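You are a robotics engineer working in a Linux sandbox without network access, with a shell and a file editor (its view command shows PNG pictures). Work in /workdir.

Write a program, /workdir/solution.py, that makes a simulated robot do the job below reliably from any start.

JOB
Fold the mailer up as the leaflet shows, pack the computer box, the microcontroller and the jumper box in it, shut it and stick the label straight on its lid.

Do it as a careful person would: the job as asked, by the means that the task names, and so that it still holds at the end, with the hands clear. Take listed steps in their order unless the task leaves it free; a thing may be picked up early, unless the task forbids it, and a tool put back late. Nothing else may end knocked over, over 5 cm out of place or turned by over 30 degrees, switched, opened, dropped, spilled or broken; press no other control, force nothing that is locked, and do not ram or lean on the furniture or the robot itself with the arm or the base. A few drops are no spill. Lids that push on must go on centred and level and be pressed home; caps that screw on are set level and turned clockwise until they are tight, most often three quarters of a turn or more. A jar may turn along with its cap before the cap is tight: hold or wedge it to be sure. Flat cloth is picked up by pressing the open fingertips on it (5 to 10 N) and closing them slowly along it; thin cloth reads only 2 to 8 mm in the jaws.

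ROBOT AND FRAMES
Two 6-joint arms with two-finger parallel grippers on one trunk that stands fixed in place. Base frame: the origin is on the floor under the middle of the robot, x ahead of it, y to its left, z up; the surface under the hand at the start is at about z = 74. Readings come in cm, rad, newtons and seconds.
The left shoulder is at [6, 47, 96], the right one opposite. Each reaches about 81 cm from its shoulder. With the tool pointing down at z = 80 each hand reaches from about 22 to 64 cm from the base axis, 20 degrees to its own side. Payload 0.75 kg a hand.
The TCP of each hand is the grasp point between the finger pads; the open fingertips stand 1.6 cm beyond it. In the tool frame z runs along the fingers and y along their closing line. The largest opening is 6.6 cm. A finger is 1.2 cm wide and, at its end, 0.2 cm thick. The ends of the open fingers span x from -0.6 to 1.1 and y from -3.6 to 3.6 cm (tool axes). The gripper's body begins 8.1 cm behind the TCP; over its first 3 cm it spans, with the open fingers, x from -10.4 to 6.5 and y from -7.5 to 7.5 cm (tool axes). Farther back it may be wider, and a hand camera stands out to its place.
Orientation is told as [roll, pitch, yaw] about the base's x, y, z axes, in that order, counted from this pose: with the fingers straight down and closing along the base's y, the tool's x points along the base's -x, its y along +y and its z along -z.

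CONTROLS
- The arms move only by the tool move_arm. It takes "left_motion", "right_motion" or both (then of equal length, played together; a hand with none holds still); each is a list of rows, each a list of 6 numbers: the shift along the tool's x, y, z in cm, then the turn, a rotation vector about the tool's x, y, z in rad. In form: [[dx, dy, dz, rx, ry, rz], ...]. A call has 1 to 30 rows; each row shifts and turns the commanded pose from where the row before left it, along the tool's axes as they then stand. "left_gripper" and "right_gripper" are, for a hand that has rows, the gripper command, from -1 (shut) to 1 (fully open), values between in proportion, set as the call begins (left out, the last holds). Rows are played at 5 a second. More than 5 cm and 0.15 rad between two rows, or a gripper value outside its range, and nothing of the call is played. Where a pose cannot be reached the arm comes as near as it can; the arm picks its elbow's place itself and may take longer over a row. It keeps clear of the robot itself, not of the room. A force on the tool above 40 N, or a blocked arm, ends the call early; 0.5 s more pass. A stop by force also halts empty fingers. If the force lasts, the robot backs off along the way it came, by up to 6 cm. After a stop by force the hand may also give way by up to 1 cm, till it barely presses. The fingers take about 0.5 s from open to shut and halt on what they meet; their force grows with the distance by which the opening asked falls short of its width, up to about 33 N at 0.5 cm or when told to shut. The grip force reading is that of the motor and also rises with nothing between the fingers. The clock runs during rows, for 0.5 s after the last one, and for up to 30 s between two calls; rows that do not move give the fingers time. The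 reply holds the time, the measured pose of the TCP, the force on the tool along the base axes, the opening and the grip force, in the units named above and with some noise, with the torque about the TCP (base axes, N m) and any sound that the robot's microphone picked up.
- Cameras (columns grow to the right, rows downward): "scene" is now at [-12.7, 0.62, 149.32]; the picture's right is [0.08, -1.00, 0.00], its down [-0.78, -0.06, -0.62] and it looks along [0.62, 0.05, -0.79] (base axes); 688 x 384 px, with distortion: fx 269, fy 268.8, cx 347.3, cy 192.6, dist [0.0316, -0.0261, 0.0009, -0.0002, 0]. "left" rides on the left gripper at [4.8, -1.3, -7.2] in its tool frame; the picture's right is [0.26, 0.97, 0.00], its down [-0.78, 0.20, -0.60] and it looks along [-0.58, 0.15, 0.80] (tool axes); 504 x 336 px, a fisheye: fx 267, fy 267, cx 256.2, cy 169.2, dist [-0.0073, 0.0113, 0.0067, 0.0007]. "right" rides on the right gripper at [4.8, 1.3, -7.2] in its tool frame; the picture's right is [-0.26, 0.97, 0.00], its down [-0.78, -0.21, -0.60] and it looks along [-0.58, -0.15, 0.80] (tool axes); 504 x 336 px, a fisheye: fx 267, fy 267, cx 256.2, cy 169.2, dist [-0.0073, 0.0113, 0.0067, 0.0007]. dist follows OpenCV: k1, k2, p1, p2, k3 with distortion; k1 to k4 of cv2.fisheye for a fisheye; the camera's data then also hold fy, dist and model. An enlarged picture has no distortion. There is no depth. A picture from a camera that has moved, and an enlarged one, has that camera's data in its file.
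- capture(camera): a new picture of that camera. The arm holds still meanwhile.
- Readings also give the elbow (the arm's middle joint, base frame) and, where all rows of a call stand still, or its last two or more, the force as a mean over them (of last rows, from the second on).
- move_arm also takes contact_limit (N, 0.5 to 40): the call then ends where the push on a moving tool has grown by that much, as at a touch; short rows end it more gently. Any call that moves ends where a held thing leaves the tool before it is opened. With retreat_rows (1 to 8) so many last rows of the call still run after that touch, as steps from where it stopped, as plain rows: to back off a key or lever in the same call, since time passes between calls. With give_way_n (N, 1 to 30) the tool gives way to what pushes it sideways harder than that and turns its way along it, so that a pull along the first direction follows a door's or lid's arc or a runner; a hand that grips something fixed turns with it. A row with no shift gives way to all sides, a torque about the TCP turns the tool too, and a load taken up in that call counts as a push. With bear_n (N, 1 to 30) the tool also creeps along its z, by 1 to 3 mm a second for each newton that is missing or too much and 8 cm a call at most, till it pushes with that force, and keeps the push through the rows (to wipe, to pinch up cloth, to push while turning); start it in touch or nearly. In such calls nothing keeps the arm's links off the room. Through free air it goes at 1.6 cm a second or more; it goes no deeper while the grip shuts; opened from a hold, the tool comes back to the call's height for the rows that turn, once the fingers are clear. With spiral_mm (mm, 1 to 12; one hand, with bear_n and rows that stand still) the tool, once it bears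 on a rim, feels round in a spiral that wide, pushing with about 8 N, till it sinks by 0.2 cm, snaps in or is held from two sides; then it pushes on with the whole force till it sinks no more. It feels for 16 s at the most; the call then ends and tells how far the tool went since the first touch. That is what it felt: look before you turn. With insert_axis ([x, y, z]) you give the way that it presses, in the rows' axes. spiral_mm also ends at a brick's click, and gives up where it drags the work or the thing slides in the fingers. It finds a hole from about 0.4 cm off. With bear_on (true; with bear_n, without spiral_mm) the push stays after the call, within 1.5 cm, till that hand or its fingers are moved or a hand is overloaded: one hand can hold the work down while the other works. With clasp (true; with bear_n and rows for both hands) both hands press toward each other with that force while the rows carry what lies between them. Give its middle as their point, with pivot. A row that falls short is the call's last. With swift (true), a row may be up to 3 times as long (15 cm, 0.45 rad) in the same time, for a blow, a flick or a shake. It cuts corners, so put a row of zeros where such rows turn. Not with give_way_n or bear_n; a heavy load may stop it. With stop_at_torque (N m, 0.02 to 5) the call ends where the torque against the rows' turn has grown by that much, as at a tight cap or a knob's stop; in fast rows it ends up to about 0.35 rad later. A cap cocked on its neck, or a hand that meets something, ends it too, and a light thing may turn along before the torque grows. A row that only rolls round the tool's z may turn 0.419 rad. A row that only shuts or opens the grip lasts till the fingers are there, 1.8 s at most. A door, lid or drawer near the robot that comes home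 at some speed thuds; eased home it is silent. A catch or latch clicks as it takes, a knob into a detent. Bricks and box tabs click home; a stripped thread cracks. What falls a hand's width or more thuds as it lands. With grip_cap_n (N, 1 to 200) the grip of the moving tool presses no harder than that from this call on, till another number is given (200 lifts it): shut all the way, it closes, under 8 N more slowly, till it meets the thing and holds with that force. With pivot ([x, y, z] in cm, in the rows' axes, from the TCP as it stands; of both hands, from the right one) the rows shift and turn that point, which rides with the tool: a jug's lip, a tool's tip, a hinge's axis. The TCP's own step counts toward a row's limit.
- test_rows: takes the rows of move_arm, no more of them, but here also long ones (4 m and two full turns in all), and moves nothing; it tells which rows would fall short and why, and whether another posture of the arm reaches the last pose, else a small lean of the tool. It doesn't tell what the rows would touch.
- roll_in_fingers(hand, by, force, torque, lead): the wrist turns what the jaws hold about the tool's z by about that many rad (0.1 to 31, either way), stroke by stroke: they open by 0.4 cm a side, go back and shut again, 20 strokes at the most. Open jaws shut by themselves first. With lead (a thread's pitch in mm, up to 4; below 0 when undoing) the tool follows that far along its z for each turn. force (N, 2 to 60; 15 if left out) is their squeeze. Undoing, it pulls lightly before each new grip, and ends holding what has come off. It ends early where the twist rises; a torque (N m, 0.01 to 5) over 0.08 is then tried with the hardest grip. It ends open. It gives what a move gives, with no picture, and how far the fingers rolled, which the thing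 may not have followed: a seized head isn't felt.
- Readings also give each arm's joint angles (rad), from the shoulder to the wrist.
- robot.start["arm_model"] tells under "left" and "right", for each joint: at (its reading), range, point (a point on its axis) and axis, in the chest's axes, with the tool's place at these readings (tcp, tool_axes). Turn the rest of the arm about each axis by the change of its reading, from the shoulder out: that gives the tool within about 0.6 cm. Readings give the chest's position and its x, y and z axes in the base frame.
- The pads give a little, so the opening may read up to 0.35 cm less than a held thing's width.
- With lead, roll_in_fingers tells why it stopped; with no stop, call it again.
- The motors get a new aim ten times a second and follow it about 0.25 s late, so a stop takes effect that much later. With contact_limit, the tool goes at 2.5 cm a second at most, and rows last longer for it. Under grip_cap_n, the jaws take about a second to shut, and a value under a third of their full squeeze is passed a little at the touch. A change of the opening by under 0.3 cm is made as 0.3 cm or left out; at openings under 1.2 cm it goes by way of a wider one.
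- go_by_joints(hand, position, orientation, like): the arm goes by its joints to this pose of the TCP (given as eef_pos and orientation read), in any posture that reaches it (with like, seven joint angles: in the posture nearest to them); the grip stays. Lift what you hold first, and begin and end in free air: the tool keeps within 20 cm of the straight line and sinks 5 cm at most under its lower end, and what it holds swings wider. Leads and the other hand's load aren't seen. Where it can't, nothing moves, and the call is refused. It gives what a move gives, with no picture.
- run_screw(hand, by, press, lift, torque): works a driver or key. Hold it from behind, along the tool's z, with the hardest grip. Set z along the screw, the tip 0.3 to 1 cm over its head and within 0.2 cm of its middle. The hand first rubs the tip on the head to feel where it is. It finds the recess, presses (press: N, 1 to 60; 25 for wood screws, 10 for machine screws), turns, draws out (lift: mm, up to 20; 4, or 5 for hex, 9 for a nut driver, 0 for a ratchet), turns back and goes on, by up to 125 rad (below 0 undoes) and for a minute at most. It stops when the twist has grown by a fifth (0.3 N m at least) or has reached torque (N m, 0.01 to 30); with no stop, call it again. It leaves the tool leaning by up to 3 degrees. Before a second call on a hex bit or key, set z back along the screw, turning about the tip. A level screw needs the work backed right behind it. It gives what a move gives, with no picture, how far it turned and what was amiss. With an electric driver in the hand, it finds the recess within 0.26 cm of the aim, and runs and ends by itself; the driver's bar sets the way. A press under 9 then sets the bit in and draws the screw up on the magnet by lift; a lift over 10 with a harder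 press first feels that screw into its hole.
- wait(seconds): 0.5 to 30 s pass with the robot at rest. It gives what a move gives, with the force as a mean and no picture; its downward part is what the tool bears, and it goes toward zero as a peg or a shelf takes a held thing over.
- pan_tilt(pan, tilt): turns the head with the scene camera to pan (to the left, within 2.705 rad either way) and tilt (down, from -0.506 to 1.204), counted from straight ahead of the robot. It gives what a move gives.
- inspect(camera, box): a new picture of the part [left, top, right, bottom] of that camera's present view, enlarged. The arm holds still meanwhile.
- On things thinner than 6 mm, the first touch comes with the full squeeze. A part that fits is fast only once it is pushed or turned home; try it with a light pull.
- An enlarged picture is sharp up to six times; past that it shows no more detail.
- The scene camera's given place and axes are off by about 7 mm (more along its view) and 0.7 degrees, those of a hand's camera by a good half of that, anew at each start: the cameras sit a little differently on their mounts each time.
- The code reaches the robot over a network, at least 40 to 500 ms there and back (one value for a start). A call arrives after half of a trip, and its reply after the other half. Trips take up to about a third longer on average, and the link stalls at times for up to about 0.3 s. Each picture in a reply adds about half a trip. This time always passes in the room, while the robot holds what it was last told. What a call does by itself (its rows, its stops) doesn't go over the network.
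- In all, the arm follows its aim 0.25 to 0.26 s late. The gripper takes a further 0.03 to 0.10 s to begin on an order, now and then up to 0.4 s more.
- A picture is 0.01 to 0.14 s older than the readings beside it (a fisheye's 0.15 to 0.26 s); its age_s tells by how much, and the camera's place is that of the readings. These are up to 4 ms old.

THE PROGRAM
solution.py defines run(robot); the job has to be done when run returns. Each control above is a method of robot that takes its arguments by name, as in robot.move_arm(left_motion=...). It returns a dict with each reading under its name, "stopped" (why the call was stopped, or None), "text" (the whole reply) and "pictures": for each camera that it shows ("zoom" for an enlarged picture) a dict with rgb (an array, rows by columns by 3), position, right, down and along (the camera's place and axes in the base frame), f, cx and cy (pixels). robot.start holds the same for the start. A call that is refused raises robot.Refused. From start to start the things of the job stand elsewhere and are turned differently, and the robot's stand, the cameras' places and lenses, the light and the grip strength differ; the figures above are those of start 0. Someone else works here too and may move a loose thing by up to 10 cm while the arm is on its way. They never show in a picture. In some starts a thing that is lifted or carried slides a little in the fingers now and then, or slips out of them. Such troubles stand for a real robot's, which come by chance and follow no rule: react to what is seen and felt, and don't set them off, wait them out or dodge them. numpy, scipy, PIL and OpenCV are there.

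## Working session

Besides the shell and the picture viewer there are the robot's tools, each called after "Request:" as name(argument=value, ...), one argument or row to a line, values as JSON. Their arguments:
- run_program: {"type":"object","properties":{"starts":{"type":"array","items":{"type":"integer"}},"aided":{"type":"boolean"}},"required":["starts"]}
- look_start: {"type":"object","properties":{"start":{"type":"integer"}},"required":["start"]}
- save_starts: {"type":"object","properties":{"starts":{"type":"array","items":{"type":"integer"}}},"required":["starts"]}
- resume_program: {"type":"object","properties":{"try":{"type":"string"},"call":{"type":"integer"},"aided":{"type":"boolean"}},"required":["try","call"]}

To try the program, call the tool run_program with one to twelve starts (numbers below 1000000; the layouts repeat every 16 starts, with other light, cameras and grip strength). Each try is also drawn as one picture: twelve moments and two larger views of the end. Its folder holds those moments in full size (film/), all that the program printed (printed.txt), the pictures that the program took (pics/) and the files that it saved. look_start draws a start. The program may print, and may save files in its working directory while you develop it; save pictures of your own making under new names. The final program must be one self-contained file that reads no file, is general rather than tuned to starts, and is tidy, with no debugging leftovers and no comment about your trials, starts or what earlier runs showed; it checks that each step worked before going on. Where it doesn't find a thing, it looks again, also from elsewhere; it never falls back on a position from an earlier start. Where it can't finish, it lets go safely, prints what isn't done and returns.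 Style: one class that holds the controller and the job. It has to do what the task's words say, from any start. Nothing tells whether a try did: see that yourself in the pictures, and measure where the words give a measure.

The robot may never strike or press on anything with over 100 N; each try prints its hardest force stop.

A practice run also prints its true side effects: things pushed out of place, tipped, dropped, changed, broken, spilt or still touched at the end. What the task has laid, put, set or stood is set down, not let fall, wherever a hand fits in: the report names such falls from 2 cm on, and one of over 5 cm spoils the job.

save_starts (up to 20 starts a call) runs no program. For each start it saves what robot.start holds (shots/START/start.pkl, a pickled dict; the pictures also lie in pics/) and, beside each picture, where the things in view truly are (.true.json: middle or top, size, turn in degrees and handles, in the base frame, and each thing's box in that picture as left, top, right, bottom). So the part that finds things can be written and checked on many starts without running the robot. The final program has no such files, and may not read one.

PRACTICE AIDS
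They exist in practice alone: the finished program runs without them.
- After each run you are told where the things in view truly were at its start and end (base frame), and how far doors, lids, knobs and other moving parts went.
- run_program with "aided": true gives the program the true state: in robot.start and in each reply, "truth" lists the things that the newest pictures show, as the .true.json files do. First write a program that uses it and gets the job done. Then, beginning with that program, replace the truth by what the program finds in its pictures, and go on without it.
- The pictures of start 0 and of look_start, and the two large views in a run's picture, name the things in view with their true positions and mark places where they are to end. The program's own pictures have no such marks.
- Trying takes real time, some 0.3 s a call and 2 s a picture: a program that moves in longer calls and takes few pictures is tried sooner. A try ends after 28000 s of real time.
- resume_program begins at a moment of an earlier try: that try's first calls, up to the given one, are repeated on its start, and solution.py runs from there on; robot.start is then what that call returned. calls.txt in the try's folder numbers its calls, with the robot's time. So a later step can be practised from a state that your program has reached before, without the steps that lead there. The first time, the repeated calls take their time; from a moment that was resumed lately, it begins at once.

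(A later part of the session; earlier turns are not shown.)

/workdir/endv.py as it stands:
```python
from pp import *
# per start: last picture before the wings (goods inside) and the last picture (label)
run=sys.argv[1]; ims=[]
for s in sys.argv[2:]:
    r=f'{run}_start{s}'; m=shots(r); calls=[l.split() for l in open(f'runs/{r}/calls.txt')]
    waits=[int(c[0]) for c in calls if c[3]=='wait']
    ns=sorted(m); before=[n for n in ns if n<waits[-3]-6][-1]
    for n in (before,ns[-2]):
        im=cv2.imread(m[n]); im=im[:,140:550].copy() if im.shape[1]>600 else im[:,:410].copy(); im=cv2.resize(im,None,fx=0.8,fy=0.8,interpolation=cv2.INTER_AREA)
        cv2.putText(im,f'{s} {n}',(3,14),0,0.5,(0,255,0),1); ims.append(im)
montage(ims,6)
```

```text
truly, at the start (base frame, cm): mailer middle [33.6, -1.4, 74.1], turned -79.0 degrees; computer box middle [47.6, 20.9, 74.8], turned -79.0 degrees; mailer inside top [34.0, -1.3, 74.3], turned -79.0 degrees; microcontroller middle [40.0, -26.4, 74.8], turned 164.0 degrees; jumper box middle [59.1, 23.4, 74.8], turned -145.0 degrees; label middle [46.2, -22.4, 81.6], turned -81.0 degrees; mailer right inner wall middle [37.2, -20.0, 74.1], turned to 0.0 degrees (shut 90.0, open 0.0); mailer right wall top middle [36.5, -16.6, 74.1], turned to 0.0 degrees (shut 90.0, open 0.0); mailer right outer wall middle [35.9, -13.2, 74.1], turned to -0.0 degrees (shut 90.0, open 0.0); label feeder middle [52.2, -21.4, 77.7], turned -81.0 degrees; mailer right front ear middle [27.2, -13.8, 74.1], turned to -0.0 degrees (shut 90.0, open 0.0); mailer right back ear middle [44.2, -10.5, 74.1], turned to 0.0 degrees (shut 90.0, open 0.0); red thumb nut middle [42.5, -42.8, 79.3], turned -90.0 degrees; mailer left wall top middle [30.7, 13.8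, 74.1], turned to 0.0 degrees (shut 90.0, open 0.0); mailer left outer wall middle [31.4, 10.4, 74.1], turned to -0.0 degrees (shut 90.0, open 0.0); mailer left inner wall middle [30.1, 17.2, 74.1], turned to 0.0 degrees (shut 90.0, open 0.0)
truly, at the end (base frame, cm): mailer middle [35.1, 4.8, 74.1], turned -94.0 degrees; label middle [34.6, 3.2, 80.4], turned -95.0 degrees; white frame sheet middle [38.5, 37.0, 75.4], turned -92.0 degrees; sheet rest middle [44.0, 37.0, 74.6], turned -90.0 degrees; red thumb nut middle [42.5, -42.8, 79.3], turned -90.0 degrees; mailer left wall top middle [35.7, 13.3, 80.4], turned to 92.0 degrees (shut 90.0, open 0.0); brass thumb nut middle [33.5, 49.2, 75.4], turned 90.0 degrees; mailer left front ear middle [32.5, 13.6, 77.2], turned to 89.5 degrees (shut 90.0, open 0.0); mailer left outer wall middle [35.7, 13.7, 77.3], turned to 89.6 degrees (shut 90.0, open 0.0); brown spacer sheet middle [49.5, 37.0, 75.4], turned -91.0 degrees; mailer left inner wall middle [35.7, 13.0, 77.3], turned to 87.3 degrees (shut 90.0, open 0.0); mailer left lid wing middle [35.7, 12.3, 77.9], turned to 94.4 degrees (shut 90.0, open 0.0); label feeder middle [52.2, -21.4, 77.7], turned -81.0 degrees; mailer right wall top middle [34.5, -3.7, 80.4], turned to 93.7 degrees (shut 90.0, open 0.0); brass thumb nut middle [33.5, 53.4, 75.4], turned 90.0 degrees; scorched cell middle [52.0, -35.1, 75.9], turned -90.0 degrees
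truly, parts that move: mailer right inner wall turns from 90 (shut) to 0 (open) degrees: 0 at the start, 0 to 100.1 on the way, 85.6 at the end; mailer right wall top turns from 90 (shut) to 0 (open) degrees: 0 at the start, -0.4 to 99.8 on the way, 93.7 at the end; mailer right outer wall turns from 90 (shut) to 0 (open) degrees: -0 at the start, -0.1 to 90.4 on the way, 89.6 at the end; mailer right front ear turns from 90 (shut) to 0 (open) degrees: -0 at the start, -23.5 to 154.1 on the way, 89.5 at the end; mailer right back ear turns from 90 (shut) to 0 (open) degrees: 0 at the start, -21.3 to 150.2 on the way, 89.5 at the end; mailer left wall top turns from 90 (shut) to 0 (open) degrees: 0 at the start, -0.2 to 100.6 on the way, 92 at the end; mailer left outer wall turns from 90 (shut) to 0 (open) degrees: -0 at the start, -0 to 90.5 on the way, 89.6 at the end; mailer left inner wall turns from 90 (shut) to 0 (open) degrees: 0 at the start, -0.1 to 110.3 on the way, 87.3 at the end
The job is done.

start 112: the program ran to its end; ended at 1216 s after 521 calls; force stops 1, the hardest at 40 N; side effects: none; picture: runs/097_start112/film.png
truly, at the start (base frame, cm): mailer middle [29.5, -3.5, 74.1], turned -97.0 degrees; computer box middle [44.5, 16.0, 74.8], turned -68.0 degrees; mailer inside top [29.9, -3.6, 74.3], turned -97.0 degrees; microcontroller middle [27.9, -30.6, 74.8], turned -17.0 degrees; jumper box middle [59.0, 16.8, 74.8], turned -118.0 degrees; label middle [41.1, -26.2, 81.6], turned -89.0 degrees; label feeder middle [47.2, -26.2, 77.7], turned -89.0 degrees; mailer left wall top middle [31.5, 11.9, 74.1], turned to 0.0 degrees (shut 90.0, open 0.0); mailer left inner wall middle [31.9, 15.3, 74.1], turned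 to 0.0 degrees (shut 90.0, open 0.0); mailer left outer wall middle [31.1, 8.4, 74.1], turned to -0.0 degrees (shut 90.0, open 0.0); mailer left back ear middle [39.5, 6.3, 74.1], turned to 0.0 degrees (shut 90.0, open 0.0); mailer left front ear middle [22.3, 8.5, 74.1], turned to -0.0 degrees (shut 90.0, open 0.0); scorched cell middle [47.0, -40.1, 75.9], turned -90.0 degrees; red thumb nut middle [37.5, -47.8, 79.3], turned -90.0 degrees; mailer right back ear middle [36.7, -15.5, 74.1], turned to 0.0 degrees (shut 90.0, open 0.0); mailer right inner wall middle [27.1, -22.3, 74.1], turned to 0.0 degrees (shut 90.0, open 0.0)
truly, at the end (base frame, cm): mailer middle [33.2, 0.4, 74.1], turned -98.0 degrees; label middle [32.8, -1.3, 80.4], turned -99.0 degrees; white frame sheet middle [33.5, 32.0, 75.4], turned -92.0 degrees; sheet rest middle [39.0, 32.0, 74.6], turned -90.0 degrees; brown spacer sheet middle [44.5, 32.0, 75.4], turned -91.0 degrees; brass thumb nut middle [28.5, 44.2, 75.4], turned 90.0 degrees; label feeder middle [47.2, -26.1, 77.7], turned -90.0 degrees; red thumb nut middle [37.5, -47.8, 79.3], turned -90.0 degrees; mailer right wall top middle [32.1, -8.0, 80.5], turned to 83.9 degrees (shut 90.0, open 0.0); brass thumb nut middle [28.5, 48.4, 75.4], turned 90.0 degrees; mailer left wall top middle [34.4, 8.9, 80.5], turned to 87.6 degrees (shut 90.0, open 0.0); mailer right outer wall middle [32.0, -8.3, 77.3], turned to 89.6 degrees (shut 90.0, open 0.0); mailer left front ear middle [31.3, 9.3, 77.2], turned to 89.5 degrees (shut 90.0, open 0.0); mailer left outer wall middle [34.5, 9.2, 77.3], turned to 89.6 degrees (shut 90.0, open 0.0); mailer right inner wall middle [32.1, -7.6, 77.4], turned to 95.4 degrees (shut 90.0, open 0.0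); mailer right front ear middle [28.9, -7.5, 77.2], turned to 89.7 degrees (shut 90.0, open 0.0)
truly, parts that move: mailer left wall top turns from 90 (shut) to 0 (open) degrees: 0 at the start, -0.2 to 99.3 on the way, 87.6 at the end; mailer left inner wall turns from 90 (shut) to 0 (open) degrees: 0 at the start, 0 to 109.5 on the way, 91.8 at the end; mailer left outer wall turns from 90 (shut) to 0 (open) degrees: -0 at the start, -0 to 90.7 on the way, 89.6 at the end; mailer left back ear turns from 90 (shut) to 0 (open) degrees: 0 at the start, -26.9 to 143.9 on the way, 89.5 at the end; mailer left front ear turns from 90 (shut) to 0 (open) degrees: -0 at the start, -26.8 to 162.5 on the way, 89.5 at the end; mailer right back ear turns from 90 (shut) to 0 (open) degrees: 0 at the start, -19.8 to 145.6 on the way, 89.5 at the end; mailer right inner wall turns from 90 (shut) to 0 (open) degrees: 0 at the start, -0.6 to 103.6 on the way, 95.4 at the end; mailer right wall top turns from 90 (shut) to 0 (open) degrees: 0 at the start, -0.9 to 99.6 on the way, 83.9 at the end
The job is done.

start 113: the program ran to its end; ended at 1126 s after 501 calls; force stops 1, the hardest at 40 N; side effects: none; picture: runs/097_start113/film.png
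truly, at the start (base frame, cm): mailer middle [34.2, -3.4, 74.1], turned -108.0 degrees; computer box middle [50.5, 10.4, 74.8], turned -82.0 degrees; mailer inside top [34.6, -3.5, 74.3], turned -108.0 degrees; microcontroller middle [40.4, -33.8, 74.8], turned -27.0 degrees; jumper box middle [60.7, 13.7, 74.8], turned 8.0 degrees; label middle [48.8, -32.9, 81.6], turned -89.0 degrees; label feeder middle [54.9, -32.8, 77.7], turned -89.0 degrees; mailer right lid wing middle [47.9, -18.2, 74.1], turned to 0.0 degrees (shut 90.0, open 0.0); mailer right back ear middle [39.2, -16.5, 74.1], turned to -0.0 degrees (shut 90.0, open 0.0); mailer right inner wall middle [28.5, -21.4, 74.2], turned to 0.0 degrees (shut 90.0, open 0.0); brass thumb nut middle [33.5, 47.6, 75.4], turned 90.0 degrees; mailer right wall top middle [29.6, -18.1, 74.2], turned to 0.0 degrees (shut 90.0, open 0.0); scorched cell middle [52.0, -45.0, 75.9], turned -90.0 degrees; mailer right outer wall middle [30.6, -14.8, 74.2], turned to 0.0 degrees (shut 90.0, open 0.0); red thumb nut middle [42.5, -52.8, 79.3], turned -90.0 degrees; peg strip middle [33.5, 45.5, 74.7], turned -90.0 degrees
truly, at the end (base frame, cm): mailer middle [34.6, -0.4, 74.1], turned -94.0 degrees; label middle [34.0, -2.3, 80.4], turned -94.0 degrees; white frame sheet middle [38.4, 27.0, 75.4], turned -92.0 degrees; brass thumb nut middle [33.5, 39.2, 75.4], turned 90.0 degrees; brass thumb nut middle [33.5, 43.4, 75.4], turned 90.0 degrees; sheet rest middle [44.0, 27.0, 74.6], turned -90.0 degrees; peg strip middle [33.5, 45.5, 74.7], turned -90.0 degrees; mailer right wall top middle [34.0, -8.9, 80.5], turned to 88.2 degrees (shut 90.0, open 0.0); brass thumb nut middle [33.5, 47.6, 75.4], turned 90.0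 degrees; brown spacer sheet middle [49.5, 27.0, 75.4], turned -91.0 degrees; mailer left wall top middle [35.1, 8.1, 80.5], turned to 87.5 degrees (shut 90.0, open 0.0); mailer right outer wall middle [34.0, -9.2, 77.3], turned to 89.6 degrees (shut 90.0, open 0.0); mailer right front ear middle [30.8, -8.7, 77.2], turned to 89.5 degrees (shut 90.0, open 0.0); oak back plate middle [43.8, 45.5, 75.6], turned -90.0 degrees; mailer right inner wall middle [34.0, -8.5, 77.4], turned to 91.2 degrees (shut 90.0, open 0.0); mailer right lid wing middle [34.2, -7.8, 77.9], turned to 95.7 degrees (shut 90.0, open 0.0)
truly, parts that move: mailer right lid wing turns from 90 (shut) to 0 (open) degrees: 0 at the start, -1.2 to 161.9 on the way, 95.7 at the end; mailer right back ear turns from 90 (shut) to 0 (open) degrees: -0 at the start, -19.2 to 138.9 on the way, 89.5 at the end; mailer right inner wall turns from 90 (shut) to 0 (open) degrees: 0 at the start, -0.1 to 100.3 on the way, 91.2 at the end; mailer right wall top turns from 90 (shut) to 0 (open) degrees: 0 at the start, -0.3 to 98.9 on the way, 88.2 at the end; mailer right outer wall turns from 90 (shut) to 0 (open) degrees: 0 at the start, -0.2 to 90.4 on the way, 89.6 at the end; mailer left front ear turns from 90 (shut) to 0 (open) degrees: -0 at the start, -27.1 to 162.5 on the way, 89.5 at the end; mailer left outer wall turns from 90 (shut) to 0 (open) degrees: 0 at the start, 0 to 90.6 on the way, 89.6 at the end; mailer left wall top turns from 90 (shut) to 0 (open) degrees: 0 at the start, 0 to 100.3 on the way, 87.5 at the end
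The job is done.

start 114: the program ran to its end; ended at 1420 s after 560 calls; force stops 0; side effects: none; picture: runs/097_start114/film.png
truly, at the start (base frame, cm): mailer middle [32.1, 2.5, 74.1], turned -82.0 degrees; computer box middle [44.6, 26.9, 74.8], turned -83.0 degrees; mailer inside top [32.5, 2.5, 74.3], turned -82.0 degrees; microcontroller middle [23.3, -20.9, 74.8], turned 33.0 degrees; jumper box middle [55.4, 31.6, 74.8], turned -22.0 degrees; label middle [42.2, -17.6, 81.6], turned -82.0 degrees; mailer right outer wall middle [33.7, -9.4, 74.1], turned to -0.0 degrees (shut 90.0, open 0.0); mailer right wall top middle [34.2, -12.9, 74.1], turned to 0.0 degrees (shut 90.0, open 0.0); mailer right inner wall middle [34.6, -16.3, 74.1], turned to 0.0 degrees (shut 90.0, open 0.0); mailer right front ear middle [25.0, -9.6, 74.1], turned to -0.0 degrees (shut 90.0, open 0.0); mailer right back ear middle [42.2, -7.3, 74.1], turned to 0.0 degrees (shut 90.0, open 0.0); label feeder middle [48.2, -16.8, 77.7], turned -82.0 degrees; mailer front wall middle [23.4, 1.3, 74.1], turned to 0.0 degrees (shut 90.0, open 0.0); mailer back wall middle [40.8, 3.7, 74.1], turned to -0.0 degrees (shut 90.0, open 0.0); mailer right lid wing middle [50.8, -5.1, 74.1], turned to 0.0 degrees (shut 90.0, open 0.0); brown spacer sheet middle [44.5, 42.0, 75.4], turned -91.0 degrees
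truly, at the end (base frame, cm): mailer middle [33.7, 9.6, 74.1], turned -96.0 degrees; label middle [33.9, 7.7, 80.4], turned -98.0 degrees; red thumb nut middle [37.5, -37.8, 79.3], turned -90.0 degrees; white frame sheet middle [33.5, 42.0, 75.4], turned -92.0 degrees; mailer left wall top middle [34.7, 18.0, 80.5], turned to 87.7 degrees (shut 90.0, open 0.0); sheet rest middle [39.0, 42.0, 74.6], turned -90.0 degrees; brown spacer sheet middle [44.5, 42.0, 75.4], turned -91.0 degrees; mailer left outer wall middle [34.7, 18.4, 77.3], turned to 89.6 degrees (shut 90.0, open 0.0); mailer left front ear middle [31.5, 18.4, 77.2], turned to 89.5 degrees (shut 90.0, open 0.0); scorched cell middle [47.0, -30.1, 75.9], turned -90.0 degrees; mailer left inner wall middle [34.6, 17.7, 77.4], turned to 91.6 degrees (shut 90.0, open 0.0); mailer left lid wing middle [34.7, 17.0, 77.9], turned to 94.9 degrees (shut 90.0, open 0.0); label feeder middle [48.2, -16.8, 77.7], turned -82.0 degrees; battery case lid middle [37.5, -44.0, 79.7], turned -90.0 degrees; cell middle [47.0, -35.1, 75.9], turned -90.0 degrees; battery case middle [37.5, -44.0, 77.2], turned -90.0 degrees
truly, parts that move: mailer right outer wall turns from 90 (shut) to 0 (open) degrees: -0 at the start, -0.1 to 90.6 on the way, 89.6 at the end; mailer right wall top turns from 90 (shut) to 0 (open) degrees: 0 at the start, -0.3 to 99.8 on the way, 92.5 at the end; mailer right inner wall turns from 90 (shut) to 0 (open) degrees: 0 at the start, -0.1 to 107.1 on the way, 86.9 at the end; mailer right front ear turns from 90 (shut) to 0 (open) degrees: -0 at the start, -23.1 to 160.9 on the way, 89.5 at the end; mailer right back ear turns from 90 (shut) to 0 (open) degrees: 0 at the start, -19.4 to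 159.7 on the way, 89.9 at the end; mailer front wall turns from 90 (shut) to 0 (open) degrees: 0 at the start, 0 to 110.4 on the way, 89.4 at the end; mailer back wall turns from 90 (shut) to 0 (open) degrees: -0 at the start, -0.1 to 107.6 on the way, 90.9 at the end; mailer right lid wing turns from 90 (shut) to 0 (open) degrees: 0 at the start, -8.1 to 165.2 on the way, 98.7 at the end
The job is done.

start 115: the program ran to its end; ended at 1068 s after 484 calls; force stops 0; side effects: none; picture: runs/097_start115/film.png
truly, at the start (base frame, cm): mailer middle [34.5, -0.3, 74.1], turned -94.0 degrees; computer box middle [49.2, 21.6, 74.8], turned -86.0 degrees; mailer inside top [34.9, -0.3, 74.3], turned -94.0 degrees; microcontroller middle [29.3, -25.9, 74.8], turned 1.0 degrees; jumper box middle [62.8, 24.2, 74.8], turned -38.0 degrees; label middle [47.9, -23.3, 81.6], turned -80.0 degrees; mailer left outer wall middle [35.4, 11.7, 74.1], turned to -0.0 degrees (shut 90.0, open 0.0); mailer left wall top middle [35.7, 15.2, 74.1], turned to 0.0 degrees (shut 90.0, open 0.0); mailer right inner wall middle [33.1, -19.1, 74.1], turned to 0.0 degrees (shut 90.0, open 0.0); mailer left front ear middle [26.7, 11.4, 74.1], turned to -0.0 degrees (shut 90.0, open 0.0); mailer right wall top middle [33.4, -15.7, 74.1], turned to 0.0 degrees (shut 90.0, open 0.0); mailer left inner wall middle [35.9, 18.6, 74.1], turned to 0.0 degrees (shut 90.0, open 0.0); mailer right outer wall middle [33.6, -12.2, 74.1], turned to -0.0 degrees (shut 90.0, open 0.0); mailer right back ear middle [42.3, -11.9, 74.1], turned to 0.0 degrees (shut 90.0, open 0.0); mailer left back ear middle [44.0, 10.0, 74.1], turned to 0.0 degrees (shut 90.0, open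 0.0); label feeder middle [53.9, -22.2, 77.7], turned -80.0 degrees
truly, at the end (base frame, cm): mailer middle [33.0, 3.7, 74.1], turned -92.0 degrees; label middle [32.9, 1.9, 80.4], turned -92.0 degrees; white frame sheet middle [38.5, 37.0, 75.4], turned -92.0 degrees; red thumb nut middle [42.5, -42.8, 79.3], turned -90.0 degrees; sheet rest middle [44.0, 37.0, 74.6], turned -90.0 degrees; mailer left wall top middle [33.3, 12.2, 80.4], turned to 92.0 degrees (shut 90.0, open 0.0); brass thumb nut middle [33.5, 49.2, 75.4], turned 90.0 degrees; mailer left outer wall middle [33.3, 12.5, 77.3], turned to 89.6 degrees (shut 90.0, open 0.0); mailer left front ear middle [30.1, 12.3, 77.2], turned to 89.5 degrees (shut 90.0, open 0.0); brown spacer sheet middle [49.5, 37.0, 75.4], turned -91.0 degrees; mailer left inner wall middle [33.3, 11.8, 77.3], turned to 87.3 degrees (shut 90.0, open 0.0); mailer left lid wing middle [33.4, 11.2, 77.9], turned to 93.3 degrees (shut 90.0, open 0.0); mailer right wall top middle [32.8, -4.8, 80.5], turned to 81.8 degrees (shut 90.0, open 0.0); scorched cell middle [52.0, -35.1, 75.9], turned -90.0 degrees; battery case lid middle [42.5, -49.0, 79.7], turned -90.0 degrees; brass thumb nut middle [33.5, 53.4, 75.4], turned 90.0 degrees
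truly, parts that move: mailer left outer wall turns from 90 (shut) to 0 (open) degrees: -0 at the start, -0 to 90.6 on the way, 89.6 at the end; mailer left wall top turns from 90 (shut) to 0 (open) degrees: 0 at the start, -0.2 to 99.3 on the way, 92 at the end; mailer right inner wall turns from 90 (shut) to 0 (open) degrees: 0 at the start, -0.1 to 100.5 on the way, 97.4 at the end; mailer left front ear turns from 90 (shut) to 0 (open) degrees: -0 at the start, -26.8 to 160 on the way, 89.5 at the end; mailer right wall top turns from 90 (shut) to 0 (open) degrees: 0 at the start, -0.2 to 98.9 on the way, 81.8 at the end; mailer left inner wall turns from 90 (shut) to 0 (open) degrees: 0 at the start, 0 to 100.1 on the way, 87.3 at the end; mailer right outer wall turns from 90 (shut) to 0 (open) degrees: -0 at the start, -0.1 to 90.5 on the way, 89.6 at the end; mailer right back ear turns from 90 (shut) to 0 (open) degrees: 0 at the start, -20.4 to 150.9 on the way, 89.5 at the end
The job is done.

start 116: the program ran to its end; ended at 1265 s after 544 calls; force stops 0; side effects: none; picture: runs/097_start116/film.png
truly, at the start (base frame, cm): mailer middle [28.7, 8.8, 74.1], turned -102.0 degrees; computer box middle [45.1, 25.6, 74.8], turned -96.0 degrees; mailer inside top [29.1, 8.7, 74.3], turned -102.0 degrees; microcontroller middle [36.0, -11.7, 74.8], turned -26.0 degrees; jumper box middle [57.1, 28.2, 74.8], turned -155.0 degrees; label middle [42.7, -17.6, 81.6], turned -83.0 degrees; mailer left back ear middle [39.4, 17.8, 74.1], turned to 0.0 degrees (shut 90.0, open 0.0); mailer left inner wall middle [32.6, 27.3, 74.1], turned to 0.0 degrees (shut 90.0, open 0.0); mailer left wall top middle [31.9, 24.0, 74.1], turned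 to 0.0 degrees (shut 90.0, open 0.0); mailer left lid wing middle [47.9, 15.0, 74.1], turned to 0.0 degrees (shut 90.0, open 0.0); mailer left outer wall middle [31.2, 20.6, 74.1], turned to -0.0 degrees (shut 90.0, open 0.0); brown spacer sheet middle [44.5, 42.0, 75.4], turned -91.0 degrees; mailer right back ear middle [34.9, -3.7, 74.1], turned to 0.0 degrees (shut 90.0, open 0.0); sheet rest middle [39.0, 42.0, 74.6], turned -90.0 degrees; white frame sheet middle [33.5, 42.0, 75.4], turned -92.0 degrees; mailer right wall top middle [25.5, -6.3, 74.1], turned to 0.0 degrees (shut 90.0, open 0.0)
truly, at the end (base frame, cm): mailer middle [33.4, 9.8, 74.1], turned -95.0 degrees; label middle [33.4, 7.9, 80.4], turned -95.0 degrees; white frame sheet middle [33.5, 42.0, 75.4], turned -92.0 degrees; red thumb nut middle [37.5, -37.8, 79.3], turned -90.0 degrees; sheet rest middle [39.0, 42.0, 74.6], turned -90.0 degrees; mailer left wall top middle [34.1, 18.3, 80.4], turned to 90.6 degrees (shut 90.0, open 0.0); brown spacer sheet middle [44.5, 42.0, 75.4], turned -91.0 degrees; mailer left outer wall middle [34.2, 18.6, 77.3], turned to 89.6 degrees (shut 90.0, open 0.0); mailer left front ear middle [31.0, 18.5, 77.2], turned to 89.5 degrees (shut 90.0, open 0.0); scorched cell middle [47.0, -30.1, 75.9], turned -90.0 degrees; mailer left inner wall middle [34.1, 17.9, 77.3], turned to 88.7 degrees (shut 90.0, open 0.0); mailer left lid wing middle [34.2, 17.4, 77.9], turned to 92.7 degrees (shut 90.0, open 0.0); battery case lid middle [37.5, -44.0, 79.7], turned -90.0 degrees; label feeder middle [48.7, -16.8, 77.7], turned -83.0 degrees; brass thumb nut middle [28.5, 54.2, 75.4], turned 90.0 degrees; battery case middle [37.5, -44.0, 77.2], turned -90.0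 degrees
truly, parts that move: mailer left back ear turns from 90 (shut) to 0 (open) degrees: 0 at the start, -27.5 to 145.9 on the way, 89.5 at the end; mailer left inner wall turns from 90 (shut) to 0 (open) degrees: 0 at the start, 0 to 101.5 on the way, 88.7 at the end; mailer left wall top turns from 90 (shut) to 0 (open) degrees: 0 at the start, -0.1 to 100.3 on the way, 90.6 at the end; mailer left lid wing turns from 90 (shut) to 0 (open) degrees: 0 at the start, 0 to 155.8 on the way, 92.7 at the end; mailer left outer wall turns from 90 (shut) to 0 (open) degrees: -0 at the start, -0 to 90.4 on the way, 89.6 at the end; mailer right back ear turns from 90 (shut) to 0 (open) degrees: 0 at the start, -20.8 to 153.3 on the way, 89.5 at the end; mailer right wall top turns from 90 (shut) to 0 (open) degrees: 0 at the start, -0.4 to 99.9 on the way, 85.6 at the end; mailer left front ear turns from 90 (shut) to 0 (open) degrees: -0 at the start, -27.4 to 155 on the way, 89.5 at the end
The job is done.

start 117: the program ran to its end; ended at 1195 s after 542 calls; force stops 0; side effects: none; picture: runs/097_start117/film.png
truly, at the start (base frame, cm): mailer middle [27.0, 8.5, 74.1], turned -99.0 degrees; computer box middle [45.9, 25.5, 74.8], turned -110.0 degrees; mailer inside top [27.4, 8.5, 74.3], turned -99.0 degrees; microcontroller middle [31.9, -17.9, 74.8], turned 122.0 degrees; jumper box middle [56.3, 22.4, 74.8], turned 139.0 degrees; label middle [41.7, -18.4, 81.6], turned -89.0 degrees; mailer left inner wall middle [29.9, 27.2, 74.1], turned to 0.0 degrees (shut 90.0, open 0.0); mailer left wall top middle [29.4, 23.8, 74.1], turned to 0.0 degrees (shut 90.0, open 0.0); mailer left back ear middle [37.3, 18.1, 74.1],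 turned to 0.0 degrees (shut 90.0, open 0.0); mailer left outer wall middle [28.9, 20.4, 74.1], turned to -0.0 degrees (shut 90.0, open 0.0); white frame sheet middle [33.5, 42.0, 75.4], turned -92.0 degrees; brown spacer sheet middle [44.5, 42.0, 75.4], turned -91.0 degrees; sheet rest middle [39.0, 42.0, 74.6], turned -90.0 degrees; mailer right wall top middle [24.7, -6.8, 74.1], turned to 0.0 degrees (shut 90.0, open 0.0); mailer right outer wall middle [25.2, -3.3, 74.1], turned to -0.0 degrees (shut 90.0, open 0.0); mailer right back ear middle [33.9, -3.7, 74.1], turned to 0.0 degrees (shut 90.0, open 0.0)
truly, at the end (base frame, cm): mailer middle [33.3, 9.4, 74.1], turned -95.0 degrees; label middle [33.4, 7.4, 80.4], turned -96.0 degrees; red thumb nut middle [37.5, -37.8, 79.3], turned -90.0 degrees; white frame sheet middle [33.5, 42.0, 75.4], turned -92.0 degrees; mailer left wall top middle [34.1, 17.9, 80.5], turned to 85.7 degrees (shut 90.0, open 0.0); sheet rest middle [39.0, 42.0, 74.6], turned -90.0 degrees; mailer left front ear middle [30.9, 18.2, 77.2], turned to 89.5 degrees (shut 90.0, open 0.0); mailer left outer wall middle [34.1, 18.2, 77.3], turned to 89.6 degrees (shut 90.0, open 0.0); scorched cell middle [47.0, -30.1, 75.9], turned -90.0 degrees; brown spacer sheet middle [44.5, 42.0, 75.4], turned -91.0 degrees; label feeder middle [47.8, -18.2, 77.7], turned -90.0 degrees; mailer left inner wall middle [34.0, 17.5, 77.4], turned to 93.7 degrees (shut 90.0, open 0.0); mailer left lid wing middle [34.1, 16.8, 77.9], turned to 96.1 degrees (shut 90.0, open 0.0); battery case lid middle [37.5, -44.0, 79.7], turned -90.0 degrees; battery case middle [37.5, -44.0, 77.2], turned -90.0 degrees; brass thumb nut middle [28.5, 54.2, 75.4], turned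 90.0 degrees
truly, parts that move: mailer left inner wall turns from 90 (shut) to 0 (open) degrees: 0 at the start, 0 to 108.8 on the way, 93.7 at the end; mailer left wall top turns from 90 (shut) to 0 (open) degrees: 0 at the start, -0.1 to 98.1 on the way, 85.7 at the end; mailer left back ear turns from 90 (shut) to 0 (open) degrees: 0 at the start, -29.4 to 142.5 on the way, 89.5 at the end; mailer left outer wall turns from 90 (shut) to 0 (open) degrees: -0 at the start, -0 to 90.5 on the way, 89.6 at the end; mailer right wall top turns from 90 (shut) to 0 (open) degrees: 0 at the start, -0.2 to 99.9 on the way, 92.8 at the end; mailer right outer wall turns from 90 (shut) to 0 (open) degrees: -0 at the start, -1.6 to 90.6 on the way, 89.6 at the end; mailer right back ear turns from 90 (shut) to 0 (open) degrees: 0 at the start, -18.7 to 158.9 on the way, 89.5 at the end; mailer left front ear turns from 90 (shut) to 0 (open) degrees: -0 at the start, -25.8 to 157.9 on the way, 89.5 at the end
The job is done.

start 118: the program ran to its end; ended at 1203 s after 509 calls; force stops 0; side effects: none; picture: runs/097_start118/film.png
truly, at the start (base frame, cm): mailer middle [35.8, 6.2, 74.1], turned -102.0 degrees; computer box middle [48.6, 22.6, 74.8], turned -92.0 degrees; mailer inside top [36.2, 6.1, 74.3], turned -102.0 degrees; microcontroller middle [36.8, -19.7, 74.8], turned 127.0 degrees; jumper box middle [58.8, 24.8, 74.8], turned -96.0 degrees; label middle [48.1, -22.2, 81.6], turned -84.0 degrees; mailer left front ear middle [29.7, 18.8, 74.1], turned to -0.0 degrees (shut 90.0, open 0.0); mailer front wall middle [27.2, 8.1, 74.1], turned to 0.0 degrees (shut 90.0, open 0.0); mailer left outer wall middle [38.4, 17.9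, 74.1], turned to -0.0 degrees (shut 90.0, open 0.0); mailer right inner wall middle [31.8, -12.3, 74.1], turned to 0.0 degrees (shut 90.0, open 0.0); mailer right wall top middle [32.5, -8.9, 74.1], turned to 0.0 degrees (shut 90.0, open 0.0); mailer left wall top middle [39.1, 21.3, 74.1], turned to 0.0 degrees (shut 90.0, open 0.0); mailer right outer wall middle [33.2, -5.5, 74.1], turned to -0.0 degrees (shut 90.0, open 0.0); mailer left inner wall middle [39.8, 24.7, 74.1], turned to 0.0 degrees (shut 90.0, open 0.0); mailer right back ear middle [41.9, -6.4, 74.1], turned to 0.0 degrees (shut 90.0, open 0.0); mailer left back ear middle [46.6, 15.1, 74.1], turned to 0.0 degrees (shut 90.0, open 0.0)
truly, at the end (base frame, cm): mailer middle [33.6, 5.4, 74.1], turned -96.0 degrees; label middle [33.5, 3.4, 80.4], turned -97.0 degrees; white frame sheet middle [38.5, 37.0, 75.4], turned -92.0 degrees; sheet rest middle [44.0, 37.0, 74.6], turned -90.0 degrees; mailer left wall top middle [34.5, 13.8, 80.5], turned to 89.8 degrees (shut 90.0, open 0.0); brass thumb nut middle [33.5, 49.2, 75.4], turned 90.0 degrees; red thumb nut middle [42.5, -42.8, 79.3], turned -90.0 degrees; mailer left front ear middle [31.4, 14.2, 77.2], turned to 89.5 degrees (shut 90.0, open 0.0); mailer left outer wall middle [34.6, 14.2, 77.3], turned to 89.6 degrees (shut 90.0, open 0.0); mailer left inner wall middle [34.5, 13.4, 77.4], turned to 89.6 degrees (shut 90.0, open 0.0); mailer left lid wing middle [34.6, 12.9, 77.9], turned to 92.9 degrees (shut 90.0, open 0.0); brown spacer sheet middle [49.5, 37.0, 75.4], turned -91.0 degrees; brass thumb nut middle [33.5, 53.4, 75.4], turned 90.0 degrees; mailer right wall top middle [32.6, -3.1, 80.4], turned to 93.1 degrees (shut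 90.0, open 0.0); scorched cell middle [52.0, -35.1, 75.9], turned -90.0 degrees; mailer right outer wall middle [32.6, -3.4, 77.3], turned to 89.6 degrees (shut 90.0, open 0.0)
truly, parts that move: mailer left front ear turns from 90 (shut) to 0 (open) degrees: -0 at the start, -25.7 to 156.2 on the way, 89.5 at the end; mailer front wall turns from 90 (shut) to 0 (open) degrees: 0 at the start, 0 to 110.6 on the way, 89.4 at the end; mailer left outer wall turns from 90 (shut) to 0 (open) degrees: -0 at the start, -0.1 to 90.5 on the way, 89.6 at the end; mailer right inner wall turns from 90 (shut) to 0 (open) degrees: 0 at the start, -0.3 to 100.9 on the way, 86.2 at the end; mailer right wall top turns from 90 (shut) to 0 (open) degrees: 0 at the start, -0.2 to 99.3 on the way, 93.1 at the end; mailer left wall top turns from 90 (shut) to 0 (open) degrees: 0 at the start, -0.1 to 100.5 on the way, 89.8 at the end; mailer right outer wall turns from 90 (shut) to 0 (open) degrees: -0 at the start, -0.3 to 90.4 on the way, 89.6 at the end; mailer left inner wall turns from 90 (shut) to 0 (open) degrees: 0 at the start, 0 to 109.4 on the way, 89.6 at the end
The job is done.

start 119: the program ran to its end; ended at 1046 s after 504 calls; force stops 0; side effects: none; picture: runs/097_start119/film.png
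truly, at the start (base frame, cm): mailer middle [30.6, 3.9, 74.1], turned -78.0 degrees; computer box middle [43.1, 26.5, 74.8], turned -76.0 degrees; mailer inside top [31.0, 4.0, 74.3], turned -78.0 degrees; microcontroller middle [32.8, -21.9, 74.8], turned 1.0 degrees; jumper box middle [54.9, 25.4, 74.8], turned -138.0 degrees; label middle [39.8, -16.7, 81.6], turned -95.0 degrees; mailer right outer wall middle [33.2, -7.9, 74.1], turned to -0.0 degrees (shut 90.0, open 0.0); mailer right wall top middle [33.9, -11.3, 74.1], turned to 0.0 degrees (shut 90.0, open 0.0); mailer right inner wall middle [34.6, -14.6, 74.1], turned to 0.0 degrees (shut 90.0, open 0.0); label feeder middle [45.9, -17.2, 77.7], turned -95.0 degrees; mailer right back ear middle [41.4, -5.1, 74.1], turned to 0.0 degrees (shut 90.0, open 0.0); mailer right front ear middle [24.5, -8.7, 74.1], turned to -0.0 degrees (shut 90.0, open 0.0); mailer back wall middle [39.3, 5.7, 74.1], turned to -0.0 degrees (shut 90.0, open 0.0); mailer left back ear middle [36.8, 16.4, 74.1], turned to 0.0 degrees (shut 90.0, open 0.0); mailer left lid wing middle [45.6, 17.3, 74.1], turned to 0.0 degrees (shut 90.0, open 0.0); mailer front wall middle [22.1, 2.0, 74.1], turned to 0.0 degrees (shut 90.0, open 0.0)
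truly, at the end (base frame, cm): mailer middle [33.7, 10.9, 74.1], turned -97.0 degrees; label middle [33.6, 9.1, 80.5], turned -97.0 degrees; white frame sheet middle [33.5, 42.0, 75.4], turned -92.0 degrees; red thumb nut middle [37.5, -37.8, 79.3], turned -90.0 degrees; mailer left wall top middle [34.7, 19.4, 80.4], turned to 91.6 degrees (shut 90.0, open 0.0); sheet rest middle [39.0, 42.0, 74.6], turned -90.0 degrees; mailer left front ear middle [31.6, 19.7, 77.2], turned to 89.5 degrees (shut 90.0, open 0.0); label feeder middle [45.9, -17.2, 77.7], turned -95.0 degrees; mailer left outer wall middle [34.8, 19.7, 77.3], turned to 89.6 degrees (shut 90.0, open 0.0); brown spacer sheet middle [44.5, 42.0, 75.4], turned -91.0 degrees; mailer left inner wall middle [34.7, 19.0, 77.3], turned to 87.7 degrees (shut 90.0, open 0.0); mailer left lid wing middle [34.7, 18.4, 77.9], turned to 94.5 degrees (shut 90.0, open 0.0); scorched cell middle [47.0, -30.1, 75.9], turned -90.0 degrees; battery case lid middle [37.5, -44.0, 79.7], turned -90.0 degrees; brass thumb nut middle [28.5, 54.2, 75.4], turned 90.0 degrees; battery case middle [37.5, -44.0, 77.2], turned -90.0 degrees
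truly, parts that move: mailer right outer wall turns from 90 (shut) to 0 (open) degrees: -0 at the start, -0.7 to 90.5 on the way, 89.6 at the end; mailer right wall top turns from 90 (shut) to 0 (open) degrees: 0 at the start, -0.4 to 99.3 on the way, 93.4 at the end; mailer right inner wall turns from 90 (shut) to 0 (open) degrees: 0 at the start, -0.4 to 104.9 on the way, 86 at the end; mailer right back ear turns from 90 (shut) to 0 (open) degrees: 0 at the start, -17.8 to 155.5 on the way, 89.5 at the end; mailer right front ear turns from 90 (shut) to 0 (open) degrees: -0 at the start, -22.4 to 156.4 on the way, 89.5 at the end; mailer back wall turns from 90 (shut) to 0 (open) degrees: -0 at the start, -0 to 144.1 on the way, 90.9 at the end; mailer left back ear turns from 90 (shut) to 0 (open) degrees: 0 at the start, -27.6 to 145.6 on the way, 89.5 at the end; mailer left lid wing turns from 90 (shut) to 0 (open) degrees: 0 at the start, 0 to 158.8 on the way, 94.5 at the end
The job is done.
```

```bash
cd /workdir; python3 endv.py 097 108 109 110 111 112 113 114 115 116 117 118 119; ls runs/097_start108/film; cat src/e_place.py
```

```text
00_0s.png
01_35s.png
02_65s.png
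03_110s.png
04_190s.png
05_300s.png
06_421s.png
07_560s.png
08_695s.png
09_789s.png
10_933s.png
11_1081s.png

    # ---- making room ----

    def choose_work_place(self):
        """Where the flat mailer leaves the hands room between the feeder, the frames and the robot."""
        x, y = self.things['label'][:2]
        self.clear_of_feeder = min(y + 27.5, 12.5)
        across = max(min(self.clear_of_feeder, self.strip[1] - 25.3), -6)
        self.work_place = vec(np.interp(x, [42, 47], [33.4, 34.2]), across, -6)

    @staticmethod
    def room_at(name, spots, outlines, fingers=0):
        """How far one of the goods, with fingers at its sides, keeps from the nearest outline at each of these spots."""
        free = np.ones(GRID.shape[:2], np.uint8)
        for outline in outlines:
            cv2.fillPoly(free, [np.int32(np.round(2 * (outline[:, :2] - GRID[0, 0])))[:, ::-1]], 0)
        points = np.mgrid[-1:1:9j, -1:1:7j, 0:1].reshape(3, -1).T * vec(*SIZES[name]) / 2
        points = np.r_[points, [(x, side * (SIZES[name][1] / 2 + fingers), 0) for x in (-1, 0, 1) for side in (1, -1)]]
        cells = np.array([2 * ((points @ about('z', spot[3]).T + spot[:3])[:, :2] - GRID[0, 0]) for spot in spots])
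        return sample(cv2.distanceTransform(free, cv2.DIST_L2, 5) / 2, cells[..., ::-1]).min(1)

    def footprints(self, *ignored):
        return [corners(name, pose)[:4] for name, pose in self.things.items() if name not in ignored]

    def borders(self):
        """Outlines of where no goods belong: on the mat or the frames, by the robot, and behind the feeder by the leaflets."""
        (right, left), front = self.strip, self.things['label'][0]
        return [field(0, 84, -69, right), field(0, front + 9, left, 69), field(0, 84, left + 3, 72), field(0, 22.5, -69, 69),
                field(front + 20.5, 84, -69, 69)]

    def wanted_place(self):
        """The work place, adjusted to the left hand's reach and to the room that the mailer takes up at present."""
        x, y, yaw = self.work_place
        if not self.angles.get(('wall', BACK)):
            return vec(33.1, max(y, -3.5), yaw)
        if self.is_locked(RIGHT) and len(self.packed) < len(ITEMS):
            return vec(x, np.clip(y, -1, 6.5), yaw)
        return vec(x, max(self.clear_of_feeder, -1) if self.is_locked(LEFT) else y, yaw)

    def parking_spots(self, name, ignored=None, reserved=()):
        """Places for one of the goods out of the way of the folding, the best first; none if it can stay."""
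        here = self.things[name]
        swept = [self.to_world(BLANK, place) for place in np.linspace(self.place, self.wanted_place(), 5)]
        busy = swept[1:] + [self.to_world(field(*room), self.work_place) for room in HAND_ROOM] + list(reserved)
        if self.room_at(name, [here], busy)[0] > 0.3:
            return []
        spots = np.array([(here[0] + x / 2, here[1] + y / 2, TABLE, yaw) for x in range(-24, 29, 1) for y in range(-32, 33, 2)
                          for yaw in (here[3], self.work_place[2], self.work_place[2] - 90 * np.sign(here[1] - self.place[1]))])
        room = np.minimum(self.room_at(name, spots, busy + swept[:1]), 1.3)
        room = np.minimum(room, self.room_at(name, spots, self.footprints(name, ignored) + self.borders(), 1.2) + 0.3)
        cost = 0.035 * np.linalg.norm(spots[:, :2] - here[:2], axis=1) + 0.05 * (spots[:, 3] != here[3])
        return [spots[i] for i in np.argsort(cost - room)[:40] if room[i] > 0.2]

    def parking_spot(self, name):
        """Where to put one of the goods, best where it is easy to take again, or None.

        The jumper box also makes way for the computer box."""
        reserved = []
        if name == 'jumper box':
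            for spot in self.parking_spots('computer box', name)[:1]:
                reserved.append(corners('computer box', np.r_[0, 0, 0, spot[3]])[:4] * 1.35 + spot[:3])
        spots = [spot + (0, 0, 0, flip) for spot in self.parking_spots(name, reserved=reserved) for flip in (0, 180)]
        roomy = (spot for spot in spots if self.plan_carry(name, spot, spot))
        return next((spot for spot in itertools.chain(roomy, spots) if self.plan_carry(name, self.things[name], spot)), None)

    def slide_mailer(self):
        """Slide the mailer to the work place with a hand on each of its sides; the one that goes farther presses harder."""
        start, end = self.place, self.wanted_place()

        def at(h, hold, place, up=0, force=0):
            point, tilt, away = hold
            R = about('z', (place[2] + end[2]) / 2) @ about('y', away) @ lean(-90 * h, tilt, -90 * h)
            return self.spot(self.to_world(point, place) + up * UP, R, -force * UP)

        holds, lengths = {}, {}
        for h in NAME:
            options = [((np.clip(32 - start[0] + y * h * sind(start[2]), -3, 4), y * h, CARD + 0.2), tilt, away)
                       for away in (0, 14) for y, tilt in ((19, 14), (11.5, 26))]
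            options = [((-0.5, 6.3 * h, RIM + 0.1), 50, 0)] if self.is_locked(h) else options
            holds[h] = options[self.choose(h, [[at(h, hold, start, -1.5), at(h, hold, end)] for hold in options], margin=0.8)]
            lengths[h] = np.linalg.norm(at(h, holds[h], end)[0] - at(h, holds[h], start)[0])
            self.travel(h, at(h, holds[h], start, 4), 0)
        force = {h: 3 + 6 * lengths[h] / max(lengths.values()) for h in NAME}
        landing = {h: [at(h, holds[h], start, *step) for step in ((1, 0), (0, 3), (0, force[h]))] for h in NAME}
        self.move(landing, speed=5, rest=1)
        ways = {h: [at(h, holds[h], place, 0, force[h]) for place in np.linspace(start, end, 5)[1:]] for h in NAME}
        self.move(ways, speed=4, rest=2)
        lead = dict.fromkeys(NAME, 0)
        for _ in range(3):
            lag = {h: np.clip(ways[h][-1][0] - self.pose(h)[0], -1.2, 1.2) * (1, 1, 0) for h in NAME}
            if np.linalg.norm(list(lag.values()), axis=1).max() < 0.2:
                break
            lead = {h: lead[h] + lag[h] for h in NAME}
            self.move({h: (ways[h][-1][0] + lead[h], *ways[h][-1][1:]) for h in NAME}, speed=3, rest=2)
        self.move({h: [ways[h][-1], at(h, holds[h], end), at(h, holds[h], end, 4)] for h in NAME})
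        self.place = end

    def tow_mailer(self):
        """Pinch the front wall from above and bring the mailer to the work place by it."""
        start, end, angle = self.place, self.wanted_place(), self.angles['wall', FRONT]

        def at(h, place, up=0):
            R = about('z', place[2]) @ about('y', max(angle, 76) - 90) @ lean(-90 * h, 0, 180)
            return self.spot(self.to_world(self.wall_point(FRONT, angle, 3.7, 0, 0), place) - up * R[:, 2], R)

        room = {h: min(self.clearance(h, [at(h, start, 5), at(h, start), at(h, end)]), 1.5) for h in NAME}
        h = max(NAME, key=lambda h: room[h] + h * start[1] / 100)
        self.travel(h, at(h, start, 5), 2.8)
        self.move({h: at(h, start)}, speed=6)
        self.move({h: at(h, start)}, rest=4, grip={h: 0}, grip_cap_n=20)
        self.move({h: [at(h, place, 0.1) for place in np.linspace(start, end, 4)[1:]]}, speed=5, turn=0.3, rest=2)
        self.move({h: at(h, end)}, rest=2, grip={h: 2.8}, grip_cap_n=200)
        self.move({h: at(h, end, 5)})
        self.place = end

    def settle(self, doubtful=None, slack=1):
        """Take the hands away, look at the mailer and bring it back to the work place if it has strayed."""
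        for attempt in range(4):
            for h in NAME:
                self.park(h)
            self.locate(doubtful)
            if attempt == 3 or (np.abs(self.place - self.wanted_place()) < (slack + attempt / 4) * vec(0.9, 1.3, 3)).all():
                return
            if self.angles.get(('wall', FRONT), 0) > 55 and self.angles.get('lid', 0) < 30:
                self.tow_mailer()
            else:
                self.slide_mailer()
```

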